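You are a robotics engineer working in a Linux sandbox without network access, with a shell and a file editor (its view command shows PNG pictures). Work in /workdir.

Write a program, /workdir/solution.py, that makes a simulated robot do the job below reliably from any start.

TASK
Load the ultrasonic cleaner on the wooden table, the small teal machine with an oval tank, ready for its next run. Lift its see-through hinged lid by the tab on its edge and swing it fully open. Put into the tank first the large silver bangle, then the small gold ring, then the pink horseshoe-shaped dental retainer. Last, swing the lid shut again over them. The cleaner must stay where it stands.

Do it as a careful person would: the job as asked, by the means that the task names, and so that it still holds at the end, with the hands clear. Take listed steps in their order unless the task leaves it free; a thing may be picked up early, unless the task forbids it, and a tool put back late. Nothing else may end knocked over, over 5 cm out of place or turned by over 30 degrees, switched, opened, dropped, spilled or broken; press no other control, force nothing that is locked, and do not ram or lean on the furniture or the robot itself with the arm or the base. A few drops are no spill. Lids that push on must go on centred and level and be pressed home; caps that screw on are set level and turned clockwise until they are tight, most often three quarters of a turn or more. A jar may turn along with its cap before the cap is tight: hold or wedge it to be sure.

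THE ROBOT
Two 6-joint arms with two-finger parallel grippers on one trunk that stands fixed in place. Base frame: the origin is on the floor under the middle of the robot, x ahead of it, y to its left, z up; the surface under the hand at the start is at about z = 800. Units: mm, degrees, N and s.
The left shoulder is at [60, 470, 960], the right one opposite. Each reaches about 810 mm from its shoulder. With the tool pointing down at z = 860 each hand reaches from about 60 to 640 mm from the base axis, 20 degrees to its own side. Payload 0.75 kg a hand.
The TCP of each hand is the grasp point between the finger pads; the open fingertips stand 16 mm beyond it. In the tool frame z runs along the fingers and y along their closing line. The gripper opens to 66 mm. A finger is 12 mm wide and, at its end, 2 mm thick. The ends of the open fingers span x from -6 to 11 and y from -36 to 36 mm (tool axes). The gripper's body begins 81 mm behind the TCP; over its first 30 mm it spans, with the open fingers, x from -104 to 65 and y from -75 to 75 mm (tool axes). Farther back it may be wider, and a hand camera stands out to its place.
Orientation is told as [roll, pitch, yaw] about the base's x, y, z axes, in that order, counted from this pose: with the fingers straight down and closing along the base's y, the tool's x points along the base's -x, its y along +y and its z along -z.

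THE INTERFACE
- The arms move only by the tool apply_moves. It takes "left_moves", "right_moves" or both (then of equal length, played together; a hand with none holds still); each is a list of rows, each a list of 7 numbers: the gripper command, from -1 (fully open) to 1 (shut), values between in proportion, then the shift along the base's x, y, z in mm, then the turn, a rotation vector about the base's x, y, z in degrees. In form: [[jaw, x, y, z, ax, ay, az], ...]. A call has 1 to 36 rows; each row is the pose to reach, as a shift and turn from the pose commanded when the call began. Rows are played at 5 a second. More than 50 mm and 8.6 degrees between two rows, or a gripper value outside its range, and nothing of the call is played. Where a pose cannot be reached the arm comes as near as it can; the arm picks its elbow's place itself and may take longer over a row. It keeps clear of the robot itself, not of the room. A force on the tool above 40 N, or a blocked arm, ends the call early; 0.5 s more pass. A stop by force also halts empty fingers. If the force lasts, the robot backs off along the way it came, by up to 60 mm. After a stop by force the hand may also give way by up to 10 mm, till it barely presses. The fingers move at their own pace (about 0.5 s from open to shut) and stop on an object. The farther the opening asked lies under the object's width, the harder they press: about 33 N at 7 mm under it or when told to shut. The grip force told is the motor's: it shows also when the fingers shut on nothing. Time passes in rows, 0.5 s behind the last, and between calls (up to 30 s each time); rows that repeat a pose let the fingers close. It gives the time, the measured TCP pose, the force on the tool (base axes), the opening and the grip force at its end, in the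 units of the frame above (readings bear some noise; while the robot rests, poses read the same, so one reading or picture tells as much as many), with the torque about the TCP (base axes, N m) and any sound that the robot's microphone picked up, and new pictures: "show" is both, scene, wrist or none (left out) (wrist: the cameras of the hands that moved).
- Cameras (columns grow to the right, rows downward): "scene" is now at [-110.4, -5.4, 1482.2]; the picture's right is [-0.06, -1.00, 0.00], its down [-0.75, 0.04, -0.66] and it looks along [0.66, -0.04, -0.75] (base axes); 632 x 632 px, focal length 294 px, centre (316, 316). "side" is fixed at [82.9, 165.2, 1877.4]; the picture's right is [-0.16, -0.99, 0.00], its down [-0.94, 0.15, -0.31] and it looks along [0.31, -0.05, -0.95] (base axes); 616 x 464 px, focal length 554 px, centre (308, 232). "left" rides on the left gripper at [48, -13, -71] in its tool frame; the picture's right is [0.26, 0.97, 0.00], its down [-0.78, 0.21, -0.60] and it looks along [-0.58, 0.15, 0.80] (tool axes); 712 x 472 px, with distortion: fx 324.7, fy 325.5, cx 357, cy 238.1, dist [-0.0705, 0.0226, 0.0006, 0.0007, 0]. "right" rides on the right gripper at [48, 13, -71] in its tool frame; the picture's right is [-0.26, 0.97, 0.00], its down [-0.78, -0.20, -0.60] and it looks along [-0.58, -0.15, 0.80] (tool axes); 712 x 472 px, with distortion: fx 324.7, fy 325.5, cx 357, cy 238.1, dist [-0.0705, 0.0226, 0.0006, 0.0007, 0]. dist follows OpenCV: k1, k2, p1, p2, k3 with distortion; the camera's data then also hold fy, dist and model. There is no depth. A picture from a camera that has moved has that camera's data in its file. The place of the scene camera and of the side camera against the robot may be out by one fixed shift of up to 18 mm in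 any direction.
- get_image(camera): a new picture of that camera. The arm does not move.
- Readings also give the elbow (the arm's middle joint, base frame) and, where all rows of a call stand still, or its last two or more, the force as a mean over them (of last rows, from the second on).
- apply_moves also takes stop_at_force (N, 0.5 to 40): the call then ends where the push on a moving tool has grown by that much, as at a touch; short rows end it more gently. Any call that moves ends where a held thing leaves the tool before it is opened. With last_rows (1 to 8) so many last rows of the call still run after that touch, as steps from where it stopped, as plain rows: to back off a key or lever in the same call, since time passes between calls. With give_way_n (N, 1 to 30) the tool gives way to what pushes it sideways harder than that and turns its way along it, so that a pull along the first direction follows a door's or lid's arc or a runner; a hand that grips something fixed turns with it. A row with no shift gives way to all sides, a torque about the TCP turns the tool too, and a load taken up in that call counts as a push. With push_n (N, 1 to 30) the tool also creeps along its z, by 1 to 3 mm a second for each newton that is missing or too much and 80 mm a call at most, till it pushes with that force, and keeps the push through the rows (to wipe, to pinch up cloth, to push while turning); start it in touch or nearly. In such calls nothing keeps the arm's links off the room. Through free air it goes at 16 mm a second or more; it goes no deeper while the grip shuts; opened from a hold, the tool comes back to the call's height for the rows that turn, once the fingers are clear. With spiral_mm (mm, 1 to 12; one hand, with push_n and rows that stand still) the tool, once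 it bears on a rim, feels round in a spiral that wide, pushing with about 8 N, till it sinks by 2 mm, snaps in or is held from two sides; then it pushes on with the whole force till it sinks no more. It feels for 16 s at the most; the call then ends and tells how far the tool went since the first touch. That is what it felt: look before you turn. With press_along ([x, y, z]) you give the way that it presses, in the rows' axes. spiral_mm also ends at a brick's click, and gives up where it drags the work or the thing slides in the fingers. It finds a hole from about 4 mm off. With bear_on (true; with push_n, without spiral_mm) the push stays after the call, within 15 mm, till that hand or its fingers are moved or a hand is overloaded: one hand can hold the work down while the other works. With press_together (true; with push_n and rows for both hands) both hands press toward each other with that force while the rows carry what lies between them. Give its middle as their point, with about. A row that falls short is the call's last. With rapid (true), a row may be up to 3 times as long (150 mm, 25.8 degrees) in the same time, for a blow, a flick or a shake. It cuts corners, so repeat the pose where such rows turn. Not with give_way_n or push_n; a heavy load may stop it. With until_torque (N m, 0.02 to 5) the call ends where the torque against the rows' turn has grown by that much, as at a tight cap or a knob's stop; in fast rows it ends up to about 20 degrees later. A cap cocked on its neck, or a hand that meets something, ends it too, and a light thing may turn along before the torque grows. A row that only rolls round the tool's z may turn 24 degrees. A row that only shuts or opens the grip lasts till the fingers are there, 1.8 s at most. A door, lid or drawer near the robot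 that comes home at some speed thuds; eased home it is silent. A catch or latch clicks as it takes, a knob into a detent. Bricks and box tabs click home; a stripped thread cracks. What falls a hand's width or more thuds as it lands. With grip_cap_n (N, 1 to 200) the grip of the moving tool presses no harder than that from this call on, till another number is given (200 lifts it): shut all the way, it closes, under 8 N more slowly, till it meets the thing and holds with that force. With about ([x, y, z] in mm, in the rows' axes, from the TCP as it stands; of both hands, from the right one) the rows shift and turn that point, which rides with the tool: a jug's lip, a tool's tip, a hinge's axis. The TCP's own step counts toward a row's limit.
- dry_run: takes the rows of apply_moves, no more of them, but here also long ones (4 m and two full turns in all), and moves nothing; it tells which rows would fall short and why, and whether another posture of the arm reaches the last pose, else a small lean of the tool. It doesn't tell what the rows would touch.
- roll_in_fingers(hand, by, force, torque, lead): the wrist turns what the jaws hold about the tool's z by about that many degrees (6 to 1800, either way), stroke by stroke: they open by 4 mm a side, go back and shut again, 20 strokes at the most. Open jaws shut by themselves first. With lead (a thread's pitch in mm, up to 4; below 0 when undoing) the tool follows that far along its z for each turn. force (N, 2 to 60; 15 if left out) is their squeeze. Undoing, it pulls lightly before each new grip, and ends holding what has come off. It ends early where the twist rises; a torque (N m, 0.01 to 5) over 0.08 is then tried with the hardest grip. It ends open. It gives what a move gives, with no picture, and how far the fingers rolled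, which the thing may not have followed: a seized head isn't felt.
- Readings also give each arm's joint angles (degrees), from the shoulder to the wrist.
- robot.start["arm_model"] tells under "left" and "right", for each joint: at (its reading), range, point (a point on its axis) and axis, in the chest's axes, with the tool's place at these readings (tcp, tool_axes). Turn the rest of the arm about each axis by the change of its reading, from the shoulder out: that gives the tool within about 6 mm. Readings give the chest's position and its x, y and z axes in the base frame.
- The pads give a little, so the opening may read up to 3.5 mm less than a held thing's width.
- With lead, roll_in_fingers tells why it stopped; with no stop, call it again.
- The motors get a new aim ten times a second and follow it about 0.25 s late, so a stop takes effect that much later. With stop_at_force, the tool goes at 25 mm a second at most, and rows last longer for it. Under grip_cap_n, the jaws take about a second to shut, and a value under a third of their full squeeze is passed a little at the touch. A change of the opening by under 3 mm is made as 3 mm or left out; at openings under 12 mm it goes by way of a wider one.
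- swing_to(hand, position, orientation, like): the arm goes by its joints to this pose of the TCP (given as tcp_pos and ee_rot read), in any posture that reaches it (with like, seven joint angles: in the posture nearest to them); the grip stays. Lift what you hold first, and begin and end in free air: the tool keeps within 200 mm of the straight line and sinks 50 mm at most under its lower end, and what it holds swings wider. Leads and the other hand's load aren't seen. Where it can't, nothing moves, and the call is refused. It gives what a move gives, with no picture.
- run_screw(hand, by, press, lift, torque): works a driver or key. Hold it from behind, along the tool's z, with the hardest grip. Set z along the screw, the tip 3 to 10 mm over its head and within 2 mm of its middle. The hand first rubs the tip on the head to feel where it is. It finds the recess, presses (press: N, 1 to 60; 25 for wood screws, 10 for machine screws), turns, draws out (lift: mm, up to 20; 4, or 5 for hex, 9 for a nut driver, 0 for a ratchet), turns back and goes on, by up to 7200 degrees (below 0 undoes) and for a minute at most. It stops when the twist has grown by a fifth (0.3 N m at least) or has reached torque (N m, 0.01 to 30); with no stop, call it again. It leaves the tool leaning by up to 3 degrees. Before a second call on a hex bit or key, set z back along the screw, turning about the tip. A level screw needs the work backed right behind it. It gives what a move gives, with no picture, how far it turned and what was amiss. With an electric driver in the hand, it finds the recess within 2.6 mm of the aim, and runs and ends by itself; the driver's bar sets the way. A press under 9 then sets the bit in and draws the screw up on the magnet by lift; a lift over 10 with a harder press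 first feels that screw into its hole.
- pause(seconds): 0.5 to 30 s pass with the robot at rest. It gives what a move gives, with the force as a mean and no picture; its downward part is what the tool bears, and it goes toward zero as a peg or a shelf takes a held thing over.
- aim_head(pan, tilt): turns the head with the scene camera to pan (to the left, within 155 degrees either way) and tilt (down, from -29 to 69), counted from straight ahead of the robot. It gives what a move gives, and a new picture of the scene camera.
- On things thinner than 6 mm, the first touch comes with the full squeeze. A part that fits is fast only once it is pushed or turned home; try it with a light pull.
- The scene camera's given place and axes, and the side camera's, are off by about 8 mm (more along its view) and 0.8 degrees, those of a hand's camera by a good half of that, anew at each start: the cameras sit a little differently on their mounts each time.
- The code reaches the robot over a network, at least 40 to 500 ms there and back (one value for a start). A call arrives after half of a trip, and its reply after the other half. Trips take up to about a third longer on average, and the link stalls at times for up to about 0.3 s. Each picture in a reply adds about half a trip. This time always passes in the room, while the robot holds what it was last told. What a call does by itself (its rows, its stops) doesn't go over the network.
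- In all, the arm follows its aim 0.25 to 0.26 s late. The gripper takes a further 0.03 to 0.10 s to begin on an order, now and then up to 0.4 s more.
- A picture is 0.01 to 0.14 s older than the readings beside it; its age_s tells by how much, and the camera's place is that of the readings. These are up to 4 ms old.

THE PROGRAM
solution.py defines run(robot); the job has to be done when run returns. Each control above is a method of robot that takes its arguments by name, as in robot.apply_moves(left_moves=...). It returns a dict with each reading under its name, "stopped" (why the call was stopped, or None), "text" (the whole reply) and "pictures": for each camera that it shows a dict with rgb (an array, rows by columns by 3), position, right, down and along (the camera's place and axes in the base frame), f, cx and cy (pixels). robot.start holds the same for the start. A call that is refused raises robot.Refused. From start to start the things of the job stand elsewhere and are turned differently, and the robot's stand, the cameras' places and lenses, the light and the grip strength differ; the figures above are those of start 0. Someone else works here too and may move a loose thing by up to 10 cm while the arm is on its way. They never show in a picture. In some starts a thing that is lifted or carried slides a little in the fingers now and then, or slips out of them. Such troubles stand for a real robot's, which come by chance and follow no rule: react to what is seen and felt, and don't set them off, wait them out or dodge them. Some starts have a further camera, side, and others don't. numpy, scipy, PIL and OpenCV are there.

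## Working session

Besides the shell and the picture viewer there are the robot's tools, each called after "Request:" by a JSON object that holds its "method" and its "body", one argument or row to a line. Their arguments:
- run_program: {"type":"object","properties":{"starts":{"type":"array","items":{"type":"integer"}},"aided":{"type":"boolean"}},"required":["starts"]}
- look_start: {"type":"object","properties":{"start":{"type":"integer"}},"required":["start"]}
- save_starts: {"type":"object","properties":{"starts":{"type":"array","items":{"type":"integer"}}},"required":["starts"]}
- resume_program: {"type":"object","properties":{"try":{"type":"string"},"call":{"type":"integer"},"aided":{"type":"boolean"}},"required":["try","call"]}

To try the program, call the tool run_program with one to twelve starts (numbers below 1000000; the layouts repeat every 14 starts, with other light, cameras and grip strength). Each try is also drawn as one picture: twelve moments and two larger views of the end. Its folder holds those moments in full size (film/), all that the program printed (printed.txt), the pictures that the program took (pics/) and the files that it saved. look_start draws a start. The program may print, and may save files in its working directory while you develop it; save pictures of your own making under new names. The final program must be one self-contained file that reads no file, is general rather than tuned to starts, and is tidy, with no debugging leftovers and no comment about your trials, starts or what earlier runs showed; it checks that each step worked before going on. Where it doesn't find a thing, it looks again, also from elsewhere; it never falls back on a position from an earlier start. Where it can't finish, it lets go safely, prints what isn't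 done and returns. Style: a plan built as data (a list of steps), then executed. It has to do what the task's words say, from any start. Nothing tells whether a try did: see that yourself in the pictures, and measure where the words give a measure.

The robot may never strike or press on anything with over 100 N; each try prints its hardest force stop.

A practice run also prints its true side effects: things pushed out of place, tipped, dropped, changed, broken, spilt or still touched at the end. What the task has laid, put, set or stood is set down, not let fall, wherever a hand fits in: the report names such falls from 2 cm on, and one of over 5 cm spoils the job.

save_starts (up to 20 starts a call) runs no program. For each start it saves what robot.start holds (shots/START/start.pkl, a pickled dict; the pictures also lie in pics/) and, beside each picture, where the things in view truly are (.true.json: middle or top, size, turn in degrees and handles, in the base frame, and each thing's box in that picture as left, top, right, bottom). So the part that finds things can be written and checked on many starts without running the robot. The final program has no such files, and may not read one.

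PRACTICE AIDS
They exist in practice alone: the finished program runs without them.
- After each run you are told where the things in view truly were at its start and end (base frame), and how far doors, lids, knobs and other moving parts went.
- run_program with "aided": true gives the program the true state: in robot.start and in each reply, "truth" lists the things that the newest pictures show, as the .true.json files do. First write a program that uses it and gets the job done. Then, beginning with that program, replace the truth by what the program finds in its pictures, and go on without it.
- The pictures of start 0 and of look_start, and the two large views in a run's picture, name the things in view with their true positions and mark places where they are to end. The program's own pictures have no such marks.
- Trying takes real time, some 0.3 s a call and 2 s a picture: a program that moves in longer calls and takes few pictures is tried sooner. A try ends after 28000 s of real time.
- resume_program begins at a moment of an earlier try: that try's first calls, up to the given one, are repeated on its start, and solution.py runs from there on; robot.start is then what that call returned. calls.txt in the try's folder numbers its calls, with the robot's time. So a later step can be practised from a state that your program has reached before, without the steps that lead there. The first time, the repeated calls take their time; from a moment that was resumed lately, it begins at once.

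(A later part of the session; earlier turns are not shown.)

View /workdir/v/a.png

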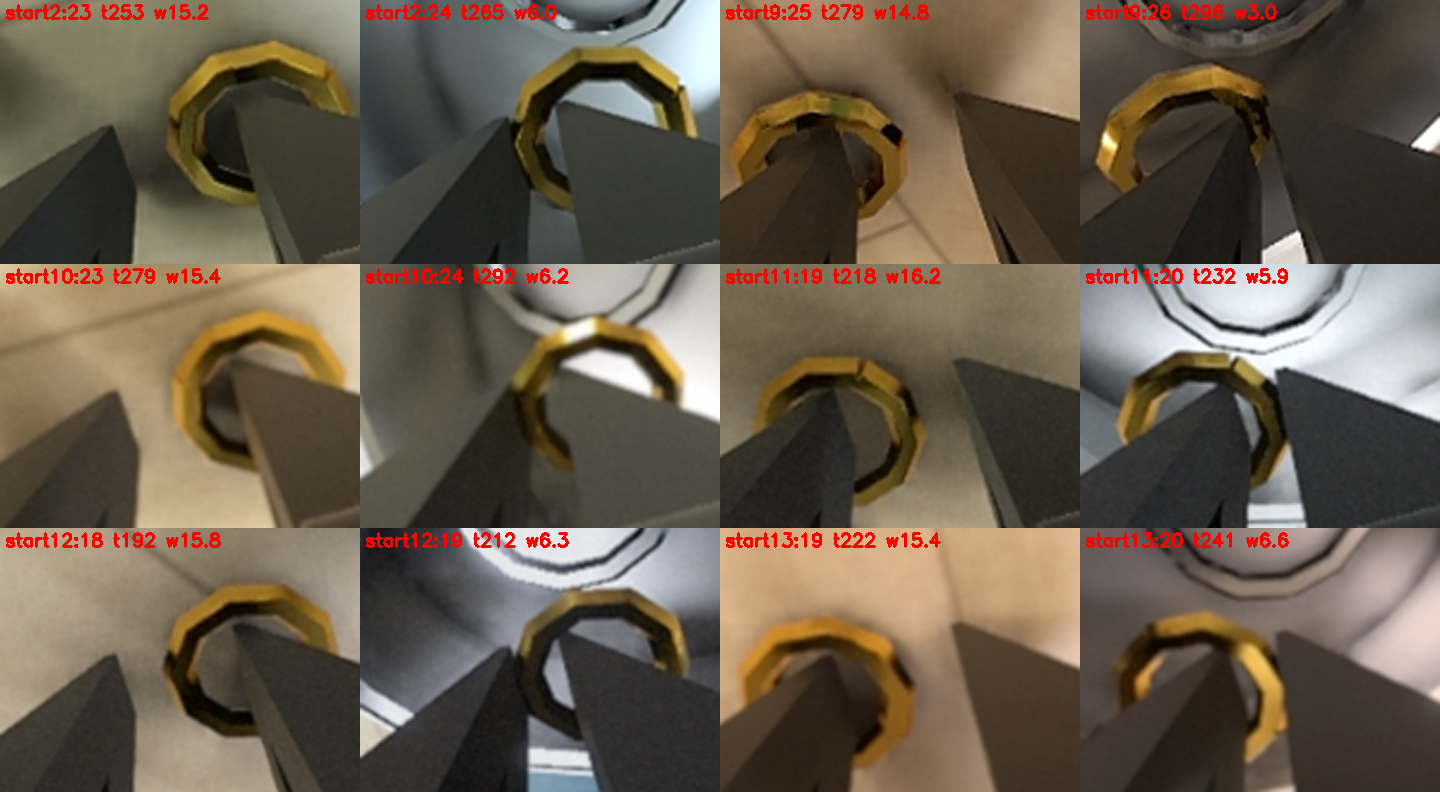

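```bash
cd /workdir && cat build.sh && wc -l src/*.py && cat src/a_geo.py src/b_arm.py
```

```text
#!/bin/sh
cd /workdir
if [ "$1" = final ]; then cat src/*.py > solution.py; else cat src/*.py dev/dbg.py dev/hooks.py > solution.py; fi
python3 -c "import ast;ast.parse(open('solution.py').read())"
   87 src/a_geo.py
  188 src/b_arm.py
  328 src/c_vis.py
  191 src/d_room.py
  147 src/d_things.py
  219 src/e_plan.py
  391 src/f_hand.py
   41 src/g_run.py
 1592 total
import cv2
import numpy as np
from scipy.spatial import cKDTree
from scipy.spatial.transform import Rotation


class Trouble(Exception):
    """A step could not be done."""


# ---------------------------------------------------------------- geometry (mm, degrees)

inv, norm = np.linalg.inv, np.linalg.norm
UP = np.array([0.0, 0.0, 1.0])
TOOL_DOWN = np.diag([-1.0, 1.0, -1.0])


def turn(vector):
    """Rotation matrix of a rotation vector."""
    return Rotation.from_rotvec(np.array(vector, float), degrees=True).as_matrix()


def turn_vector(matrix):
    return Rotation.from_matrix(matrix).as_rotvec(degrees=True)


def about(axis, angle):
    """Rotation matrices about a coordinate axis, for one angle or an array of them."""
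    a = np.radians(np.asarray(angle, float))
    i, j = (axis + 1) % 3, (axis + 2) % 3
    R = np.zeros(a.shape + (3, 3))
    R[..., axis, axis] = 1
    R[..., i, i] = R[..., j, j] = np.cos(a)
    R[..., j, i], R[..., i, j] = np.sin(a), -np.sin(a)
    return R


def pose(R=np.eye(3), p=(0, 0, 0)):
    R, p = np.asarray(R, float), np.asarray(p, float)
    T = np.zeros(np.broadcast_shapes(R.shape[:-2], p.shape[:-1]) + (4, 4))
    T[..., :3, :3], T[..., :3, 3], T[..., 3, 3] = R, p, 1
    return T


def apply(T, points):
    """Points carried by a pose; an array of poses gives one set of points for each."""
    points = np.asarray(points, float)
    if points.ndim == 1:
        return T[..., :3, :3] @ points + T[..., :3, 3]
    return points @ np.swapaxes(T[..., :3, :3], -1, -2) + T[..., None, :3, 3]


def nudge(x, centre=np.zeros(3)):
    """The motion that shifts by x[:3] and turns by x[3:] about a centre."""
    R = turn(x[3:6])
    return pose(R, x[:3] + centre - R @ centre)


def axes_matrix(*columns):
    u, _, v = np.linalg.svd(np.array(columns, float).T)
    return u @ v


def grid(*axes):
    """All combinations of the given values, one flat array for each axis."""
    return [g.ravel() for g in np.meshgrid(*[np.asarray(a, float) for a in axes], indexing="ij")]


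def heading(vector):
    return np.degrees(np.arctan2(vector[..., 1], vector[..., 0]))


def wrap(angle):
    return (angle + 180) % 360 - 180


def oval(a, b, z, centre=(0, 0), n=48):
    t = np.arange(n) * 2 * np.pi / n
    return np.stack([centre[0] + a * np.cos(t), centre[1] + b * np.sin(t), np.full(n, float(z))], 1)


def rounded_box(low, high, radius):
    low, high = np.array(low) + radius, np.array(high) - radius
    u, v = np.radians(grid(np.linspace(0, 90, 5), np.linspace(0, 90, 5)))
    octant = radius * np.stack([np.cos(u) * np.cos(v), np.sin(u) * np.cos(v), np.sin(v)], 1)
    corners = np.stack(grid([-1, 1], [-1, 1], [-1, 1]), 1)
    return np.concatenate([np.where(c > 0, high, low) + octant * c for c in corners])


# ---------------------------------------------------------------- the arms

UPPER_ARM, FOREARM, HAND, SHOULDER_BEND = 305.9, 300.0, 200.0, 11.3
JOINT_LOW = np.array([-170.0, -98, 22, -165, 14, -168])
JOINT_HIGH = np.array([170.0, 64, 165, 165, 120, 168])
JOINT_FRICTION = np.array([0.21, 1.14, 0.46, 0.19, 0.27, 0.2])
JOINT_SLACK = np.array([0.04, 0.05, 0.06, 0.15, 0.1, 0.3])
JOINT_JITTER = np.array([0.08, 0.2, 0.35, 0.15, 0.35, 0.2])
JAW_OPEN = 66.0
FINGERTIP = np.array([2.5, 0.0, 16.5])


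def easing(n):
    """Shares of a way for n even steps, the last of them split so that the arm comes to rest softly."""
    return np.r_[1:n, [n - 0.35] * (n > 1), n][:, None] / n


class Arm:
    """One arm. Its poses and joints are the true ones as far as they are known: readings plus offsets."""

    def __init__(self, robot, side):
        self.robot, self.side = robot, side
        self.sign = 1 if side == "right" else -1
        model = robot.start["arm_model"][side]
        self.shoulder = np.array(robot.start["chest position"]) + model["point"][1]
        self.offsets = np.zeros(6)
        self.mount, self.mount_share, self.measured = None, 0.0, False
        self.opening, self.load, self.held = JAW_OPEN, None, None
        self.shunned = []
        self.read(robot.start)
        self.command = self.reading.copy()
        self.lag = np.stack([np.zeros(6), JOINT_FRICTION], 1)
        self.lag_doubt = np.array([np.diag([0.5 ** 2, (0.2 * f) ** 2]) for f in JOINT_FRICTION])
        self.way = np.zeros(6)

    def links(self, q):
        """Elbow, wrist and tool pose at these joint angles."""
        q = np.asarray(q, float)
        waist = about(2, self.sign * q[..., 0])
        elbow = self.shoulder + UPPER_ARM * (waist @ about(1, q[..., 1] + SHOULDER_BEND))[..., 2]
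        forearm = waist @ about(1, q[..., 1] + q[..., 2])
        wrist = elbow + FOREARM * forearm[..., 2]
        R = forearm @ about(2, self.sign * q[..., 3]) @ about(1, q[..., 4]) @ about(2, self.sign * q[..., 5])
        return elbow, wrist, pose(R, wrist + HAND * R[..., 2])

    def forward(self, q):
        return self.links(q)[2]

    def inverse(self, T):
        """Joint angles for tool poses; a pose out of reach gives the stretched arm."""
        w = T[..., :3, 3] - HAND * T[..., :3, 2] - self.shoulder
        d = norm(w, axis=-1)

        def corner(near, far):
            return np.degrees(np.arccos(np.clip((near ** 2 + d ** 2 - far ** 2) / (2 * near * d), -1, 1)))

        slope = np.degrees(np.arccos(w[..., 2] / d))
        shoulder = slope - corner(UPPER_ARM, FOREARM) - SHOULDER_BEND
        forearm = slope + corner(FOREARM, UPPER_ARM)
        M = np.swapaxes(about(2, heading(w)) @ about(1, forearm), -1, -2) @ T[..., :3, :3]
        roll, spin = heading(M[..., 2]), np.degrees(np.arctan2(M[..., 2, 1], -M[..., 2, 0]))
        bend = np.degrees(np.arccos(np.clip(M[..., 2, 2], -1, 1)))
        return np.stack([self.sign * heading(w), shoulder, forearm - shoulder,
                         self.sign * roll, bend, self.sign * spin], -1)

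    @staticmethod
    def room(q):
        """How many degrees the tightest joint has left."""
        return np.minimum(q - JOINT_LOW, JOINT_HIGH - q).min(-1)

    @property
    def joints(self):
        return self.motors + self.offsets

    @property
    def pose(self):
        return self.forward(self.joints)

    def read(self, reply):
        R = Rotation.from_euler("xyz", reply[self.side + "_ee_rot"], degrees=True).as_matrix()
        self.reading = pose(R @ TOOL_DOWN, reply[self.side + "_tcp_pos"])
        self.motors = self.inverse(self.reading)
        self.width = reply[self.side + "_grip_width"]
        self.reply = reply

    def play(self, targets, **options):
        """Send commanded poses as rows, adding rows between those that lie too far apart."""
        jaw = float(np.clip(1 - 2 * self.opening / JAW_OPEN, -1, 1))
        poses = [self.command]
        for T in targets:
            last = poses[-1]
            shift, spin = T[:3, 3] - last[:3, 3], turn_vector(T[:3, :3] @ last[:3, :3].T)
            n = int(max(norm(shift) / 46, norm(spin) / 7.5)) + 1
            poses += [pose(turn(spin * k / n) @ last[:3, :3], last[:3, 3] + shift * k / n) for k in range(1, n + 1)]
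        poses = poses[1:]
        while poses:
            spins = [turn_vector(T[:3, :3] @ self.command[:3, :3].T) for T in poses[:36]]
            count = next((k for k, spin in enumerate(spins) if norm(spin) > 75), len(spins))
            rows = [[jaw, *map(float, T[:3, 3] - self.command[:3, 3]), *map(float, spin)]
                    for T, spin in zip(poses[:count], spins)]
            self.read(self.robot.apply_moves(**{self.side + "_moves": rows}, **options))
            self.command, poses = poses[count - 1], poses[count:]
            if self.reply["stopped"] or "out of reach" in self.reply["text"]:
                self.anchor()
                return False
        return True

    def anchor(self):
        """Command the present pose outright, since rows only tell changes of the commanded pose."""
        self.way[:] = 0
        self.command = self.lead(self.motors)
        angles = Rotation.from_matrix(self.command[:3, :3] @ TOOL_DOWN).as_euler("xyz", degrees=True)
        self.read(self.robot.swing_to(hand=self.side, position=self.command[:3, 3].tolist(), orientation=angles.tolist(),
                                      like=list(self.reply[self.side + "_joint angles"])))

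    def sag(self, q):
        """How far gravity takes each joint past its command."""
        elbow, _, T = self.links(q)
        outward = about(2, self.sign * q[0])[:, 0]
        levers = (T[:3, 3] - [self.shoulder, elbow]) @ outward
        return np.r_[0, levers * [0.0034, 0.0018] - [0.4, 0.2], 0, 0, 0]

    def lead(self, q):
        """The pose to command for these motor angles: each joint is led by as much as holds it back."""
        return self.forward(q - self.sag(q) - self.lag[:, 0] + self.way * self.lag[:, 1])

    def follow(self, path, learn=True, **options):
        """Pass through joint angles, one row each."""
        began, at, targets = self.motors, self.motors.copy(), []
        for q in np.atleast_2d(path) - self.offsets:
            moving = np.abs(q - at) > JOINT_SLACK
            self.way = np.where(moving, np.sign(q - at), 0.7 * self.way)
            at = np.where(moving, q, at)
            targets.append(self.lead(at))
        if not self.play(targets, **options):
            return False
        if learn:
            self.learn_lag(np.abs(self.motors - began).sum())
        return True

    def learn_lag(self, travel):
        """Update each joint's bias and friction from how far it stayed behind its command."""
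        behind = self.motors - self.inverse(self.command) - self.sag(self.motors)
        self.lag_doubt[:, 0, 0] += (0.03 + 0.002 * travel) ** 2
        for j in np.flatnonzero(np.abs(self.way) == 1):
            h = np.array([1.0, -self.way[j]])
            gain = self.lag_doubt[j] @ h / (h @ self.lag_doubt[j] @ h + JOINT_JITTER[j] ** 2)
            self.lag[j] += gain * (behind[j] - h @ self.lag[j])
            self.lag_doubt[j] -= np.outer(gain, h @ self.lag_doubt[j])
        self.lag[:, 1] = np.clip(self.lag[:, 1], 0.6 * JOINT_FRICTION, 1.7 * JOINT_FRICTION)

    def line(self, target, step, start=None):
        """Joint angles along the straight line to a pose."""
        start = self.pose if start is None else start
        shift, spin = target[:3, 3] - start[:3, 3], turn_vector(target[:3, :3] @ start[:3, :3].T)
        n = int(max(norm(shift) / step, norm(spin) / (0.4 * step))) + 1
        t = easing(n)
        return self.inverse(pose(turn(spin * t) @ start[:3, :3], start[:3, 3] + shift * t))

    def miss(self, target):
        return apply(target, FINGERTIP) - apply(self.pose, FINGERTIP)

    def reach(self, target, step, within, tries=6):
        """Go straight to a pose and correct until the fingertips are there. Gives the distance that is left."""
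        for _ in range(tries):
            if not self.follow(self.line(target, step)):
                return np.inf
            left = norm(self.miss(target))
            if left < within:
                break
        return left

    def ease(self):
        """Stop pushing: command the joints to where they stand."""
        self.way[:] = 0
        self.play([self.lead(self.motors)] * 2)

    def open(self, opening):
        if opening != self.opening:
            self.opening, self.load, self.held = opening, None, None
            self.play([self.command] * 4)

    def grip(self, force):
        self.opening = 0.0
        self.play([self.command] * 7, grip_cap_n=force)
        return self.width
```

```bash
cd /workdir && cat src/f_hand.py
```

```text
# ---------------------------------------------------------------- the work

PARKED = np.array([0.0, -20, 90, 0, 105, 0])
SEARCH_PLACES = [np.array([x, y, TABLE]) for x in (380, 580) for y in (-200, 200, 0)]
FOUND, FOUND_AGAIN = 0.45, 0.36


class Worker:
    def __init__(self, robot):
        self.robot = robot
        self.arms = [Arm(robot, side) for side in ("left", "right")]
        self.scene = Scene(self.arms)
        self.random = np.random.default_rng(0)
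        self.hints = {}
        self.source = self.set_style = None

    # Moving

    @staticmethod
    def move(arm, path):
        if not arm.follow(path):
            raise Trouble("the %s arm was stopped on its way" % arm.side)

    def travel(self, arm, goal):
        self.move(arm, plan_travel(self.scene, arm, goal, self.random))

    def go(self, arm, target, step, within):
        if arm.reach(target, step, within) > 2.7 * within:
            raise Trouble("the %s hand did not get to its place" % arm.side)

    def withdraw(self, arm):
        """Take a hand that is close to something straight out into free air."""
        start, points = arm.pose, outline(arm)

        def merit(way):
            return np.minimum(self.scene.clearance(arm, way, points), 25).mean() - 3 * short(arm.room(way).min(), 0)

        if self.scene.clearance(arm, arm.joints, points) < 20:
            ends = backed(start, 80), raised(start, 80), raised(backed(start, 40), 40)
            arm.follow(max((arm.line(T, 8) for T in ends), key=merit))

    def park(self, arm):
        if np.abs(arm.joints - PARKED).max() > 8:
            self.travel(arm, PARKED)

    def use(self, arm):
        """Park the other arm; measure a new arm's joint offsets against the cleaner; settle any doubt about that."""
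        self.park(self.arms[1 - self.arms.index(arm)])
        if not arm.measured:
            self.inspect(arm, looks=2, lid_matters=False)
            arm.measured = True
        if not self.scene.sure:
            self.inspect(arm)

    def nearest_arm(self, place):
        return min(self.arms, key=lambda arm: norm(place - arm.shoulder))

    # Looking

    def survey(self):
        """A picture of the table from the head, with both arms out of the way."""
        for arm in self.arms:
            self.park(arm)
        return View(self.robot.aim_head(pan=0, tilt=48)["pictures"]["scene"])

    def picture(self, arm):
        arm.play([arm.command], show="wrist")
        view = View(arm.reply["pictures"][arm.side])
        if arm.mount_share < 0.9 and arm.width > JAW_OPEN - 3:
            mount, share = fit_mount([view], arm.width, inv(arm.reading) @ view.pose)
            if share >= arm.mount_share:
                arm.mount, arm.mount_share = mount, share
        view.pose = arm.pose @ arm.mount
        hide_fingers(view, arm.mount, arm.width)
        return view

    def look(self, arm, target, distance, tried):
        """A picture of a place from a side that is not among those tried."""
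        tried.append(plan_look(self.scene, arm, target, distance, tried, self.random))
        self.travel(arm, tried[-1])
        return self.picture(arm)

    def sight_cleaner(self, arm, view):
        """Correct the scene by a picture of the cleaner from close by. Tells whether it was where it was expected."""
        seen = sight_near(view, self.scene.cleaner, self.scene.lid)
        good = seen.share > 0.52 and seen.count > 40
        if good:
            self.scene.take_sighting(arm, seen)
            view.pose = arm.pose @ arm.mount
        return good

    def take_aim(self, arm):
        if not self.sight_cleaner(arm, self.picture(arm)):
            self.withdraw(arm)
            self.inspect(arm)
            raise Trouble("the cleaner did not look as expected")

    def inspect(self, arm, looks=1, lid_matters=True):
        """Look the cleaner over from a distance so many times; a look that leaves the lid in doubt counts half."""
        scene, tried = self.scene, []
        scene.sure = False
        for _ in range(looks + 3):
            middle = apply(scene.cleaner, CLEANER_MIDDLE + scene.lid * np.array([0, 0.3, 0.55]))
            seen = sight_anyhow(self.look(arm, middle, 260 + 0.4 * scene.lid, tried), scene.cleaner, scene.lid)
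            if seen.plausible:
                scene.take_sighting(arm, seen)
                looks -= 0.5 if lid_matters and not seen.certain else 1
            if looks <= 0:
                scene.sure = True
                return
        raise Trouble("the cleaner and its lid were not seen clearly")

    def guess_place(self, view, thing):
        """Where a picture from the head suggests that a thing lies."""
        hide_cleaner(view, self.scene.cleaner, self.scene.lid)
        return apply(table_view(view, thing, (520, 0), 340).find(thing, self.random)[0], thing.middle)

    def spot(self, view, thing, centre, reach):
        """Look for a thing on the table round a place, and note where it lies. Tells whether it was seen."""
        scene = self.scene
        hide_cleaner(view, scene.cleaner, scene.lid)
        top = table_view(view, thing, centre, reach)
        T, score = top.find(thing, self.random)
        if score < (FOUND_AGAIN if norm((apply(T, thing.middle) - self.hints[thing])[:2]) < 25 else FOUND):
            return False
        if thing.span == 360:
            T[:3, :3] = np.eye(3)
        scene.lying[thing], self.hints[thing] = T, apply(T, thing.middle)
        if reach > 150:
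            dark = top.dark_spots()
            scene.dark_spots = dark[plan_distance(dark, apply(T, thing.wire)) > thing.wall + 4]
        return True

    def spot_in_tank(self, arm, view, thing, least):
        scene = self.scene
        self.sight_cleaner(arm, view)
        T, score = tank_view(view, thing, scene.cleaner).find(thing, self.random)
        if score >= least:
            scene.loaded[thing] = inv(scene.cleaner) @ T
        return score >= least

    def look_in_tank(self, arm, thing, least, looks):
        target, tried = apply(self.scene.cleaner, np.r_[TANK_MIDDLE, TANK_FLOOR]), []
        return any(self.spot_in_tank(arm, self.look(arm, target, 240, tried), thing, least) for _ in range(looks))

    def look_on_table(self, thing, place, looks=1):
        arm, tried = self.nearest_arm(place), []
        self.use(arm)
        return any(self.spot(self.look(arm, place, 280, tried), thing, place, 200) for _ in range(looks))

    def find(self, thing):
        """Look where the thing was last seen, where the head sees it, in the tank, and then all over the table."""
        self.scene.lying.pop(thing, None)
        if self.look_on_table(thing, self.hints[thing]):
            return
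        if self.look_on_table(thing, self.guess_place(self.survey(), thing)):
            return
        arm = self.nearest_arm(self.scene.cleaner[:3, 3])
        self.use(arm)
        if self.look_in_tank(arm, thing, FOUND, 2):
            return
        if not any(self.look_on_table(thing, place, 2) for place in SEARCH_PLACES):
            raise Trouble("the %s was not found" % thing.name)

    # The steps of the job

    def find_cleaner(self):
        scene = self.scene
        for arm in self.arms:
            arm.anchor()
            arm.open(JAW_OPEN)
        overview = self.survey()
        for place in cleaner_places(overview):
            arm, tried = self.nearest_arm(place), []
            self.park(self.arms[1 - self.arms.index(arm)])
            scene.set_cleaner(place, 0)
            for _ in range(2):
                view = self.look(arm, place + CLEANER_MIDDLE, 290, tried)
                seen = search_cleaner(view, place, scene.lid)
                if seen.share > 0.65 and seen.count > 100:
                    T = view.pose @ seen.pose
                    scene.set_cleaner(T[:3, 3], heading(T[:3, 0]))
                    scene.take_sighting(arm, seen)
                    self.use(arm)
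                    self.hints = {thing: self.guess_place(overview, thing) for thing in THINGS}
                    return
        raise Trouble("the cleaner was not found")

    def swing_lid(self, goal, tolerance):
        """Carry the lid by its tab to an angle, stroke by stroke, until it is seen there."""
        if not self.scene.sure:
            self.use(self.nearest_arm(self.scene.cleaner[:3, 3]))
        for _ in range(4):
            if abs(self.scene.lid - goal) < tolerance:
                return
            stroke = plan_stroke(self.scene, goal, self.random)
            self.pinch_tab(stroke)
            try:
                self.carry_tab(stroke)
            finally:
                self.leave_tab(stroke)
            self.inspect(stroke.arm)
        raise Trouble("the lid stands at %.0f degrees" % self.scene.lid)

    def pinch_tab(self, stroke):
        scene, arm = self.scene, stroke.arm

        def at_tab(back):
            return scene.cleaner @ stroke.poses(scene.lid, back)[0]

        self.use(arm)
        arm.open(JAW_OPEN)
        self.travel(arm, arm.inverse(at_tab(45)))
        self.take_aim(arm)
        self.go(arm, at_tab(18), 10, 3.5)
        self.take_aim(arm)
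        for allowed in (3.2, 3.8, 5.5):
            self.go(arm, at_tab(0), 6, 1.7)
            if abs(arm.grip(22) - TAB_WIDTH) < 4 and norm(arm.miss(at_tab(0))) < allowed:
                return
            arm.open(JAW_OPEN)
        raise Trouble("the fingers did not close on the lid's tab")

    def carry_tab(self, stroke):
        """Pinch the tab and follow its arc in short steps, each from where the pads have got to."""
        scene, arm = self.scene, stroke.arm

        def pads():
            return apply(inv(scene.cleaner) @ arm.pose, PAD_POINT)

        def elevation(point):
            return np.degrees(np.arctan2(point[2] - HINGE[2], HINGE[1] - point[1]))

        stroke.pinch = apply(inv(lid_pose(scene.lid)), pads())
        end = {0: -1.5, LID_OPEN: LID_OPEN + 0.5}.get(stroke.end, stroke.end)
        stops = np.linspace(scene.lid, stroke.end, int(abs(stroke.end - scene.lid) / 10) + 2)
        unloaded = arm.lag.copy()
        try:
            for stop in [*stops[1:], end]:
                arm.lag_doubt[:, 0, 0] += 0.15 ** 2
                moved = arm.follow(arm.inverse(scene.cleaner @ stroke.poses(np.linspace(scene.lid, stop, 5)[1:])))
                scene.lid = float(np.clip(elevation(pads()) - elevation(stroke.pinch), 0, LID_OPEN))
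                if not moved or abs(arm.width - TAB_WIDTH) > 4:
                    arm.shunned.append(arm.joints)
                    return
        finally:
            arm.lag = unloaded

    def leave_tab(self, stroke):
        scene, arm = self.scene, stroke.arm
        arm.ease()
        arm.open(JAW_OPEN)
        scene.loosen(2, lid=3)
        scene.sure = False
        here, away = [scene.cleaner @ stroke.poses(scene.lid, back)[0] for back in (0, 45)]
        arm.follow(arm.line(pose(p=(away - here)[:3, 3]) @ arm.pose, 8))

    def load(self, thing):
        """Put a thing into the tank, and see that it lies there."""
        arm = next((arm for arm in self.arms if arm.load), None)
        if arm is None and thing not in self.scene.loaded:
            self.swing_lid(LID_OPEN, 12.0)
            self.find(thing)
            if thing in self.scene.lying:
                arm = self.pick(thing)
        if arm:
            self.set_down(arm)
            self.check_tank(arm, thing)

    def pick(self, thing):
        scene = self.scene
        arm, grasp, self.set_style = plan_pick(scene, thing, self.random)
        planned = scene.lying[thing]

        def look_again(reach):
            if not self.spot(self.picture(arm), thing, self.hints[thing], reach):
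                raise Trouble("the %s is no longer where it was" % thing.name)
            if np.abs(apply(scene.lying[thing], thing.wire) - apply(planned, thing.wire)).max() > 20:
                raise Trouble("the %s has been moved" % thing.name)
            return scene.lying[thing] @ grasp

        self.use(arm)
        arm.open(thing.opening)
        self.travel(arm, arm.inverse(backed(planned @ grasp, 70)))
        self.go(arm, backed(look_again(130), 25), 10, 3.5)
        target = look_again(60)
        for _ in range(4):
            self.touch_down(arm, target)
            if self.spot(self.picture(arm), thing, self.hints[thing], 60):
                target = scene.lying[thing] @ grasp
            miss = np.abs(arm.miss(target) @ arm.pose[:3, :3])
            if (miss < ([4, 5, 3] if thing.small else [6, 6, 3])).all():
                break
            arm.follow(arm.line(raised(arm.pose, 9), 6))
        else:
            raise Trouble("the fingers did not get round the %s" % thing.name)
        if not 0.4 * thing.wall < arm.grip(18) < thing.wall + 4.5:
            raise Trouble("the fingers did not close on the %s" % thing.name)
        arm.load, arm.held, self.source = thing, inv(grasp), target
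        del scene.lying[thing]
        arm.follow(arm.line(raised(arm.pose, 45), 8))
        self.check_load(arm)
        return arm

    def touch_down(self, arm, grasp):
        """Lower the fingertips until the table stops them."""
        self.go(arm, raised(grasp, 7), 6, 1.7)
        for depth in np.arange(0, 13, 2.5):
            target = raised(grasp, -depth)
            if not arm.follow(arm.line(target, 6), learn=False) or arm.miss(target)[2] < -3.5:
                if abs(arm.miss(grasp)[2]) < 5:
                    self.scene.take_touch(arm)
                return
        raise Trouble("the table was not felt")

    def check_load(self, arm):
        """Note a thing that has left the fingers, with where to look for it."""
        thing = arm.load
        if thing and arm.width < 0.4 * thing.wall:
            self.hints[thing] = np.r_[apply(arm.pose @ arm.held, thing.middle)[:2], TABLE]
            arm.load = None
            raise Trouble("the %s slipped out of the fingers" % thing.name)

    def set_down(self, arm):
        scene, thing, held = self.scene, arm.load, arm.held
        self.use(arm)
        if scene.lid < LID_OPEN - 20:
            self.put_back()
            raise Trouble("the lid is not open")
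        T = plan_set(scene, arm, self.set_style, self.random)
        self.travel(arm, arm.inverse(backed(scene.cleaner @ T, 100)))
        self.take_aim(arm)
        self.go(arm, backed(scene.cleaner @ T, 60), 10, 3.5)
        self.take_aim(arm)
        self.lower(arm, scene.cleaner @ T)
        scene.loaded[thing] = T @ held
        arm.follow(arm.line(backed(scene.cleaner @ T, 100), 8))

    def lower(self, arm, target):
        """Bring what the hand holds down to a pose, and let go of it there."""
        for aside, above in ((4, 3), (6, 4), (10, 8), (12, 12)):
            self.move(arm, arm.line(raised(target, 1), 7))
            self.check_load(arm)
            miss = arm.miss(target)
            if norm(miss[:2]) < aside and -miss[2] < above:
                return arm.open(arm.load.wall + RELEASE_PLAY)
        raise Trouble("the %s did not get down to its place" % arm.load.name)

    def check_tank(self, arm, thing):
        """See a thing that was let go in the tank lie there; others may hide it, so failing that, nowhere else."""
        if self.spot_in_tank(arm, self.picture(arm), thing, FOUND_AGAIN):
            return
        arm.open(JAW_OPEN)
        if self.look_in_tank(arm, thing, FOUND_AGAIN, 3):
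            return
        if self.look_on_table(thing, self.guess_place(self.survey(), thing)):
            del self.scene.loaded[thing]
            raise Trouble("the %s is not in the tank" % thing.name)

    def clear_hands(self):
        for arm in self.arms:
            self.withdraw(arm)
            self.park(arm)
            arm.open(JAW_OPEN)

    # After trouble

    def recover(self):
        """Get the hands into free air, remembering the postures in which it went wrong."""
        self.scene.sure = False
        for arm in self.arms:
            try:
                self.check_load(arm)
            except Trouble as trouble:
                print(trouble)
            if np.abs(arm.joints - PARKED).max() > 8:
                arm.shunned.append(arm.joints)
            if not arm.load and arm.opening == 0:
                arm.open(min(arm.width + 12, JAW_OPEN))
            self.withdraw(arm)
            if not arm.load:
                arm.open(JAW_OPEN)

    def put_back(self):
        """Set a thing that is still held down where it was taken."""
        for arm in self.arms:
            if arm.load:
                self.travel(arm, arm.inverse(raised(self.source, 45)))
                self.lower(arm, self.source)
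```

```bash
cd /workdir && cat src/g_run.py
```

```text
# ---------------------------------------------------------------- the plan

# Each step: what it achieves, its method, the method's arguments, and how often it may be tried.
PLAN = [
    ("find the cleaner", Worker.find_cleaner, (), 3),
    ("swing the lid fully open", Worker.swing_lid, (LID_OPEN, 4.0), 4),
    ("put the silver bangle into the tank", Worker.load, (BANGLE,), 8),
    ("put the gold ring into the tank", Worker.load, (RING,), 8),
    ("put the dental retainer into the tank", Worker.load, (RETAINER,), 8),
    ("swing the lid shut", Worker.swing_lid, (0.0, 1.5), 4),
    ("take the hands clear", Worker.clear_hands, (), 3),
]


def attempt(worker, method, arguments=()):
    """Try a method of the worker once. Tells whether it worked."""
    try:
        method(worker, *arguments)
    except (Trouble, worker.robot.Refused) as trouble:
        print("Trouble:", trouble)
        return False
    return True


def run(robot):
    worker = Worker(robot)
    for index, (name, method, arguments, tries) in enumerate(PLAN):
        for _ in range(tries):
            if attempt(worker, method, arguments):
                break
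            attempt(worker, Worker.recover)
        else:
            attempt(worker, Worker.put_back)
            attempt(worker, Worker.clear_hands)
            print("Not done:", "; ".join(step[0] for step in PLAN[index:]))
            return
        print("Done:", name)
        for arm in worker.arms:
            arm.shunned.clear()
```

```bash
cd /workdir && cat src/e_plan.py
```

```text
# ---------------------------------------------------------------- choosing poses

TAB_PINCH = np.array([0.0, -53.5, 114.5])
PAD_POINT = np.array([2.5, 0.0, 11.5])
TAB_STYLES = [(-85, 75), (-1.2, 0.8), (-1, 1), (-8, 8)]
SET_STYLES = [(-200, 200), (-45, 45), (-30, 30), (-65, 65), (-38, 38), (0, 8)]
LOOK_STYLES = [(-70, 70), (-20, 55), (-150, 150)]
TOO_DEAR = 500


def plan_distance(points, others):
    """For each point, how far the nearest of the others is when seen from above."""
    if not len(others):
        return np.full(points.shape[:-1], 1e3)
    return cKDTree(others[:, :2]).query(points[..., :2])[0]


def sameness(q, others, radius):
    """The cost of joint angles being like others that have been tried."""
    return sum((0.8 * short(norm(q - other, axis=-1), radius) for other in others), np.zeros(q.shape[:-1]))


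def way_cost(scene, arm, poses, points, lid=None, floor=TABLE + 35):
    """Cost of rows of tool poses, each row one way: by the joints' room and by the clearance."""
    q = arm.inverse(poses)
    cost = strain(arm.room(q).min(1)) + 3 * short(40, np.abs(np.diff(q, axis=1)).max((1, 2)))
    cost += sameness(q, arm.shunned, 45).max(1)
    near = cost < 300
    cost[~near] += 2000
    if near.any():
        cost[near] += squeeze(scene.clearance(arm, q[near], points, lid, floor).min(1))
    return cost


class Stroke:
    """Ways to pinch the tab by its sides and carry it from one angle of the lid to another, the pads as a pivot."""

    def __init__(self, arm, start, end, style):
        """style: the tool's pitch at the start, its change for each degree of the lid, its flip and its roll."""
        self.arm, self.start, self.end = arm, start, end
        self.first, self.rate, self.flip, self.roll = [np.asarray(a)[..., None] for a in style]
        self.lean = np.minimum(self.pitch(start) + start, self.pitch(end) + end)
        self.pinch = TAB_PINCH - np.clip(-0.1 * self.lean, 0, 5)[..., None] * [0, 1, 0]

    def pitch(self, angles):
        return self.first + self.rate * (angles - self.start)

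    def poses(self, angles, back=0):
        """Tool poses in the cleaner's frame; back takes them along the fingers and outward from the lid."""
        angles = np.atleast_1d(angles)
        R = about(0, self.pitch(angles)) @ about(1, self.roll) @ about(2, np.where(self.flip > 0, 90, -90)) @ TOOL_DOWN
        outward = back * np.clip((30 - self.pitch(angles) - angles) / 100, 0, 0.6)
        place = lid_pose(angles) @ pose(p=self.pinch - outward[..., None] * [0, 1, 0])
        return holding(R, place[..., :3, 3], PAD_POINT + back * UP)

    def cost(self, scene):
        angles = np.linspace(self.start, self.end, 6)
        poses = scene.cleaner @ np.concatenate([self.poses(self.start, 45), self.poses(angles),
                                                self.poses(self.end, 45)], 1)
        points = np.concatenate([BODY_POINTS, finger_points(JAW_OPEN, -20)])
        cost = way_cost(scene, self.arm, poses, points, np.r_[self.start, angles, self.end])
        elbow = self.arm.inverse(poses[:, 1:-1])[..., 2].min(1)
        steepest = np.abs(self.pitch(angles) + 10).max(1)
        cost += 1.2 * short(elbow, 54) + 6 * short(elbow, 42) + 0.4 * short(45, steepest) + 2 * short(75, steepest)
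        pivot = np.abs((self.rate + 1) * (self.end - self.start))
        return cost + (0.2 * pivot + 3 * np.abs(self.roll) + 0.7 * short(self.lean, -5) + 3 * short(self.lean, -25))[:, 0]


def plan_stroke(scene, goal, random):
    """The next stroke toward an angle of the lid: the whole way, or part of it where a fresh grip is easier."""
    def best(start, end):
        options = [(*cheapest(lambda style: Stroke(arm, start, end, style).cost(scene), TAB_STYLES, random, 300), arm)
                   for arm in scene.arms]
        style, cost, arm = min(options, key=lambda option: option[1])
        return Stroke(arm, start, end, style), cost

    stroke, cost = best(scene.lid, goal)
    for middle in (35, 60):
        if cost > 55 and abs(middle - scene.lid) > 15 and (middle - scene.lid) * (goal - middle) > 0:
            (part, first_cost), (_, second_cost) = best(scene.lid, middle), best(middle, goal)
            if first_cost + second_cost + 25 < cost:
                stroke, cost = part, first_cost + second_cost + 25
    if cost > TOO_DEAR:
        raise Trouble("the lid's tab is out of reach")
    return stroke


def pick_cost(scene, arm, thing, grasps):
    """Cost of tool poses that take a thing from where it lies."""
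    opening, clutter = thing.opening, scene.clutter(thing)
    poses = np.stack([backed(grasps, 70), grasps, raised(grasps, 45)], 1)
    cost = way_cost(scene, arm, poses, np.concatenate([BODY_POINTS, finger_points(opening)]), floor=0)
    cost += 1.5 * short(apply(grasps, BODY_POINTS)[..., 2].min(1), TABLE + 55)
    cost += 4 * short(plan_distance(apply(grasps, tips(opening)), clutter).min(1), 14)
    flare = np.concatenate([finger_corners(side, opening, FINGER[1:2]) for side in (1, -1)])
    cost += 2 * short(plan_distance(apply(grasps, flare), scene.dark_spots).min(1), 14)
    tilt = np.degrees(np.arccos(np.clip(-grasps[:, 2, 2], -1, 1)))
    return cost + (2.0 if thing.small else 0.5) * tilt


def set_poses(scene, arm, thing, held, bearing, pitch, roll, x, y, height):
    """Tool poses in the cleaner's frame that set a held thing down in the tank, on whatever lies there."""
    outward = heading(-apply(inv(scene.cleaner), arm.shoulder))
    R = about(2, outward + bearing) @ about(1, -pitch) @ about(0, roll) @ TOOL_DOWN
    middle = apply(held, thing.middle)
    T = pose(R, np.stack([x, y + TANK_MIDDLE[1], 0 * x], -1) - (R @ middle[..., None])[..., 0])
    low = np.concatenate([apply(T @ held, thing.underside), apply(T, tips(thing.wall + RELEASE_PLAY))], -2)
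    distance = plan_distance(low, scene.contents()) - thing.wall / 2
    support = TANK_FLOOR + 9 * np.clip((5 - distance) / 2, 0, 1)
    return raised(T, (support - low[..., 2]).max(-1) + height), distance.min(-1)


def set_cost(scene, arm, thing, held, style):
    """Cost of ways to set a held thing down, low and leaving room for what comes after it."""
    T, distance = set_poses(scene, arm, thing, held, *style)
    poses = scene.cleaner @ backed(T[:, None], np.array([0, 30, 60, 100.0]))
    cost = way_cost(scene, arm, poses, np.concatenate([BODY_POINTS, finger_points(thing.wall + RELEASE_PLAY)]))
    load = apply(backed(T[:, None], np.array([0, 30, 60.0])) @ held.reshape(-1, 1, 4, 4), thing.underside)
    cost += squeeze(cleaner_gap(load, scene.lid).min((1, 2)) - thing.wall / 2)
    fall = load[:, 0, :, 2].mean(1) - TANK_FLOOR
    cost += 3 * fall + 5 * short(8, fall) + 2 * short(distance, 12)
    if thing is not THINGS[-1]:
        ends = np.array([[-44.0, TANK_MIDDLE[1], 0], [44.0, TANK_MIDDLE[1], 0]])
        free = norm((load[:, 0, :, None] - ends)[..., :2], axis=-1).min(1)
        cost += 0.8 * short(np.minimum(free, plan_distance(ends, scene.contents())).max(1), 46)
    return cost + 0.2 * np.hypot(style[1], style[2])


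def plan_pick(scene, thing, random):
    """The arm and the grasp, in the thing's frame, that suit both taking it and setting it down; and how to set it."""
    place, options = scene.lying[thing], []
    ranges = [thing.grip_range, (-1, 1), (-45, 45), SET_STYLES[0], (-20, 20), *SET_STYLES[2:]]

    def set_style(x):
        return x[3:] + np.multiply.outer([0, 1, 0, 0, 0, 0], x[2])

    for arm in scene.arms:
        def cost(x):
            grasps = thing.grasp(*x[:3])
            total = pick_cost(scene, arm, thing, place @ grasps)
            near = total < 400
            total[~near] += 4000
            if near.any():
                total[near] += set_cost(scene, arm, thing, inv(grasps[near]), set_style(x[:, near]))
            return total

        if norm((place[:3, 3] - arm.shoulder)[:2]) < 760:
            options.append((*cheapest(cost, ranges, random, 1500, 14), arm))
    x, least, arm = min(options, key=lambda option: option[1], default=(None, np.inf, None))
    if least > TOO_DEAR:
        raise Trouble("the %s is out of reach" % thing.name)
    return arm, thing.grasp(*x[:3]), set_style(x)


def plan_set(scene, arm, style, random):
    """The best way to set down what an arm holds, given one that was foreseen."""
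    def cost(x):
        return set_cost(scene, arm, arm.load, arm.held, x)

    options = [(style, cost(style[:, None])[0]), cheapest(cost, SET_STYLES, random, 900, 10)]
    style, least = min(options, key=lambda option: option[1])
    if least > TOO_DEAR:
        raise Trouble("the tank is out of reach")
    return set_poses(scene, arm, arm.load, arm.held, *style)[0]


def outline(arm):
    """Points on the hand and on what it holds, in the tool frame."""
    load = [apply(arm.held, arm.load.underside)] if arm.load else []
    return np.concatenate([BODY_POINTS, finger_points(arm.width), *load])


def plan_look(scene, arm, target, distance, tried, random):
    """Joint angles at which the hand's camera looks down on a place, from another side than those tried."""
    sight = turn([5.5 * arm.sign, -16 - 5 * arm.width / JAW_OPEN, 0]) @ UP
    outward, points = heading(target - arm.shoulder), outline(arm)

    def joints(x):
        R = tool_axes(outward + x[0], x[1], x[2])
        return arm.inverse(holding(R, target, [48, 13 * arm.sign, -71] + distance * sight)), R @ sight

    def cost(x):
        q, ray = joints(x)
        slant = np.degrees(np.arccos(-ray[:, 2]))
        total = strain(arm.room(q)) + squeeze(scene.clearance(arm, q, points, floor=TABLE + 35) - 15)
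        line = target - ray[:, None] * np.linspace(50, distance, 12)[:, None]
        total += 1.5 * short(scene.gap(line, floor=0).min(1), 45) + sameness(q, tried, 80)
        return total + 0.5 * np.abs(slant - 25) + 2 * short(50, slant) + 0.1 * np.abs(q[:, 3:] - [0, 70, 0]).sum(1)

    q = joints(cheapest(cost, LOOK_STYLES, random, 200, 3)[0])[0]
    if arm.room(q) < -1:
        raise Trouble("the %s hand cannot look there" % arm.side)
    return q


def plan_travel(scene, arm, goal, random):
    """Rows of joint angles along the shortest clear way, by a third posture; slower with a load."""
    start, points = arm.joints, outline(arm)
    t = np.linspace(0, 1, 15)[:, None]

    def clearance(q):
        return scene.clearance(arm, q, points, floor=TABLE + 35)

    ends, growth = clearance(np.array([start, goal])) - 2, 1.5 * np.arange(29)
    needed = np.minimum(30, np.minimum(ends[0] + growth, ends[1] + growth[::-1]))
    spread = random.normal(size=(600, 1, 6)) * np.linspace(0, 1, 600)[:, None, None] * [15, 25, 25, 20, 25, 20]
    vias = np.clip((start + goal) / 2 + spread, JOINT_LOW, JOINT_HIGH)
    ways = np.concatenate([start + (vias - start) * t, vias + (goal - vias) * t[1:]], 1)
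    length = norm(spread[:, 0], axis=1)
    if arm.load:
        length += norm(np.diff(apply(arm.forward(ways), FINGERTIP), axis=1), axis=2).sum(1)
    via = next((vias[k, 0] for k in np.argsort(length) if (clearance(ways[k]) >= needed).all()), None)
    if via is None:
        raise Trouble("there is no clear way for the %s arm" % arm.side)
    row = 28 if arm.load else 55
    return np.concatenate([a + (b - a) * easing(int(np.abs(b - a) @ [11, 10, 8, 4, 4, 2] / row) + 1)
                           for a, b in ((start, via), (via, goal))])
```

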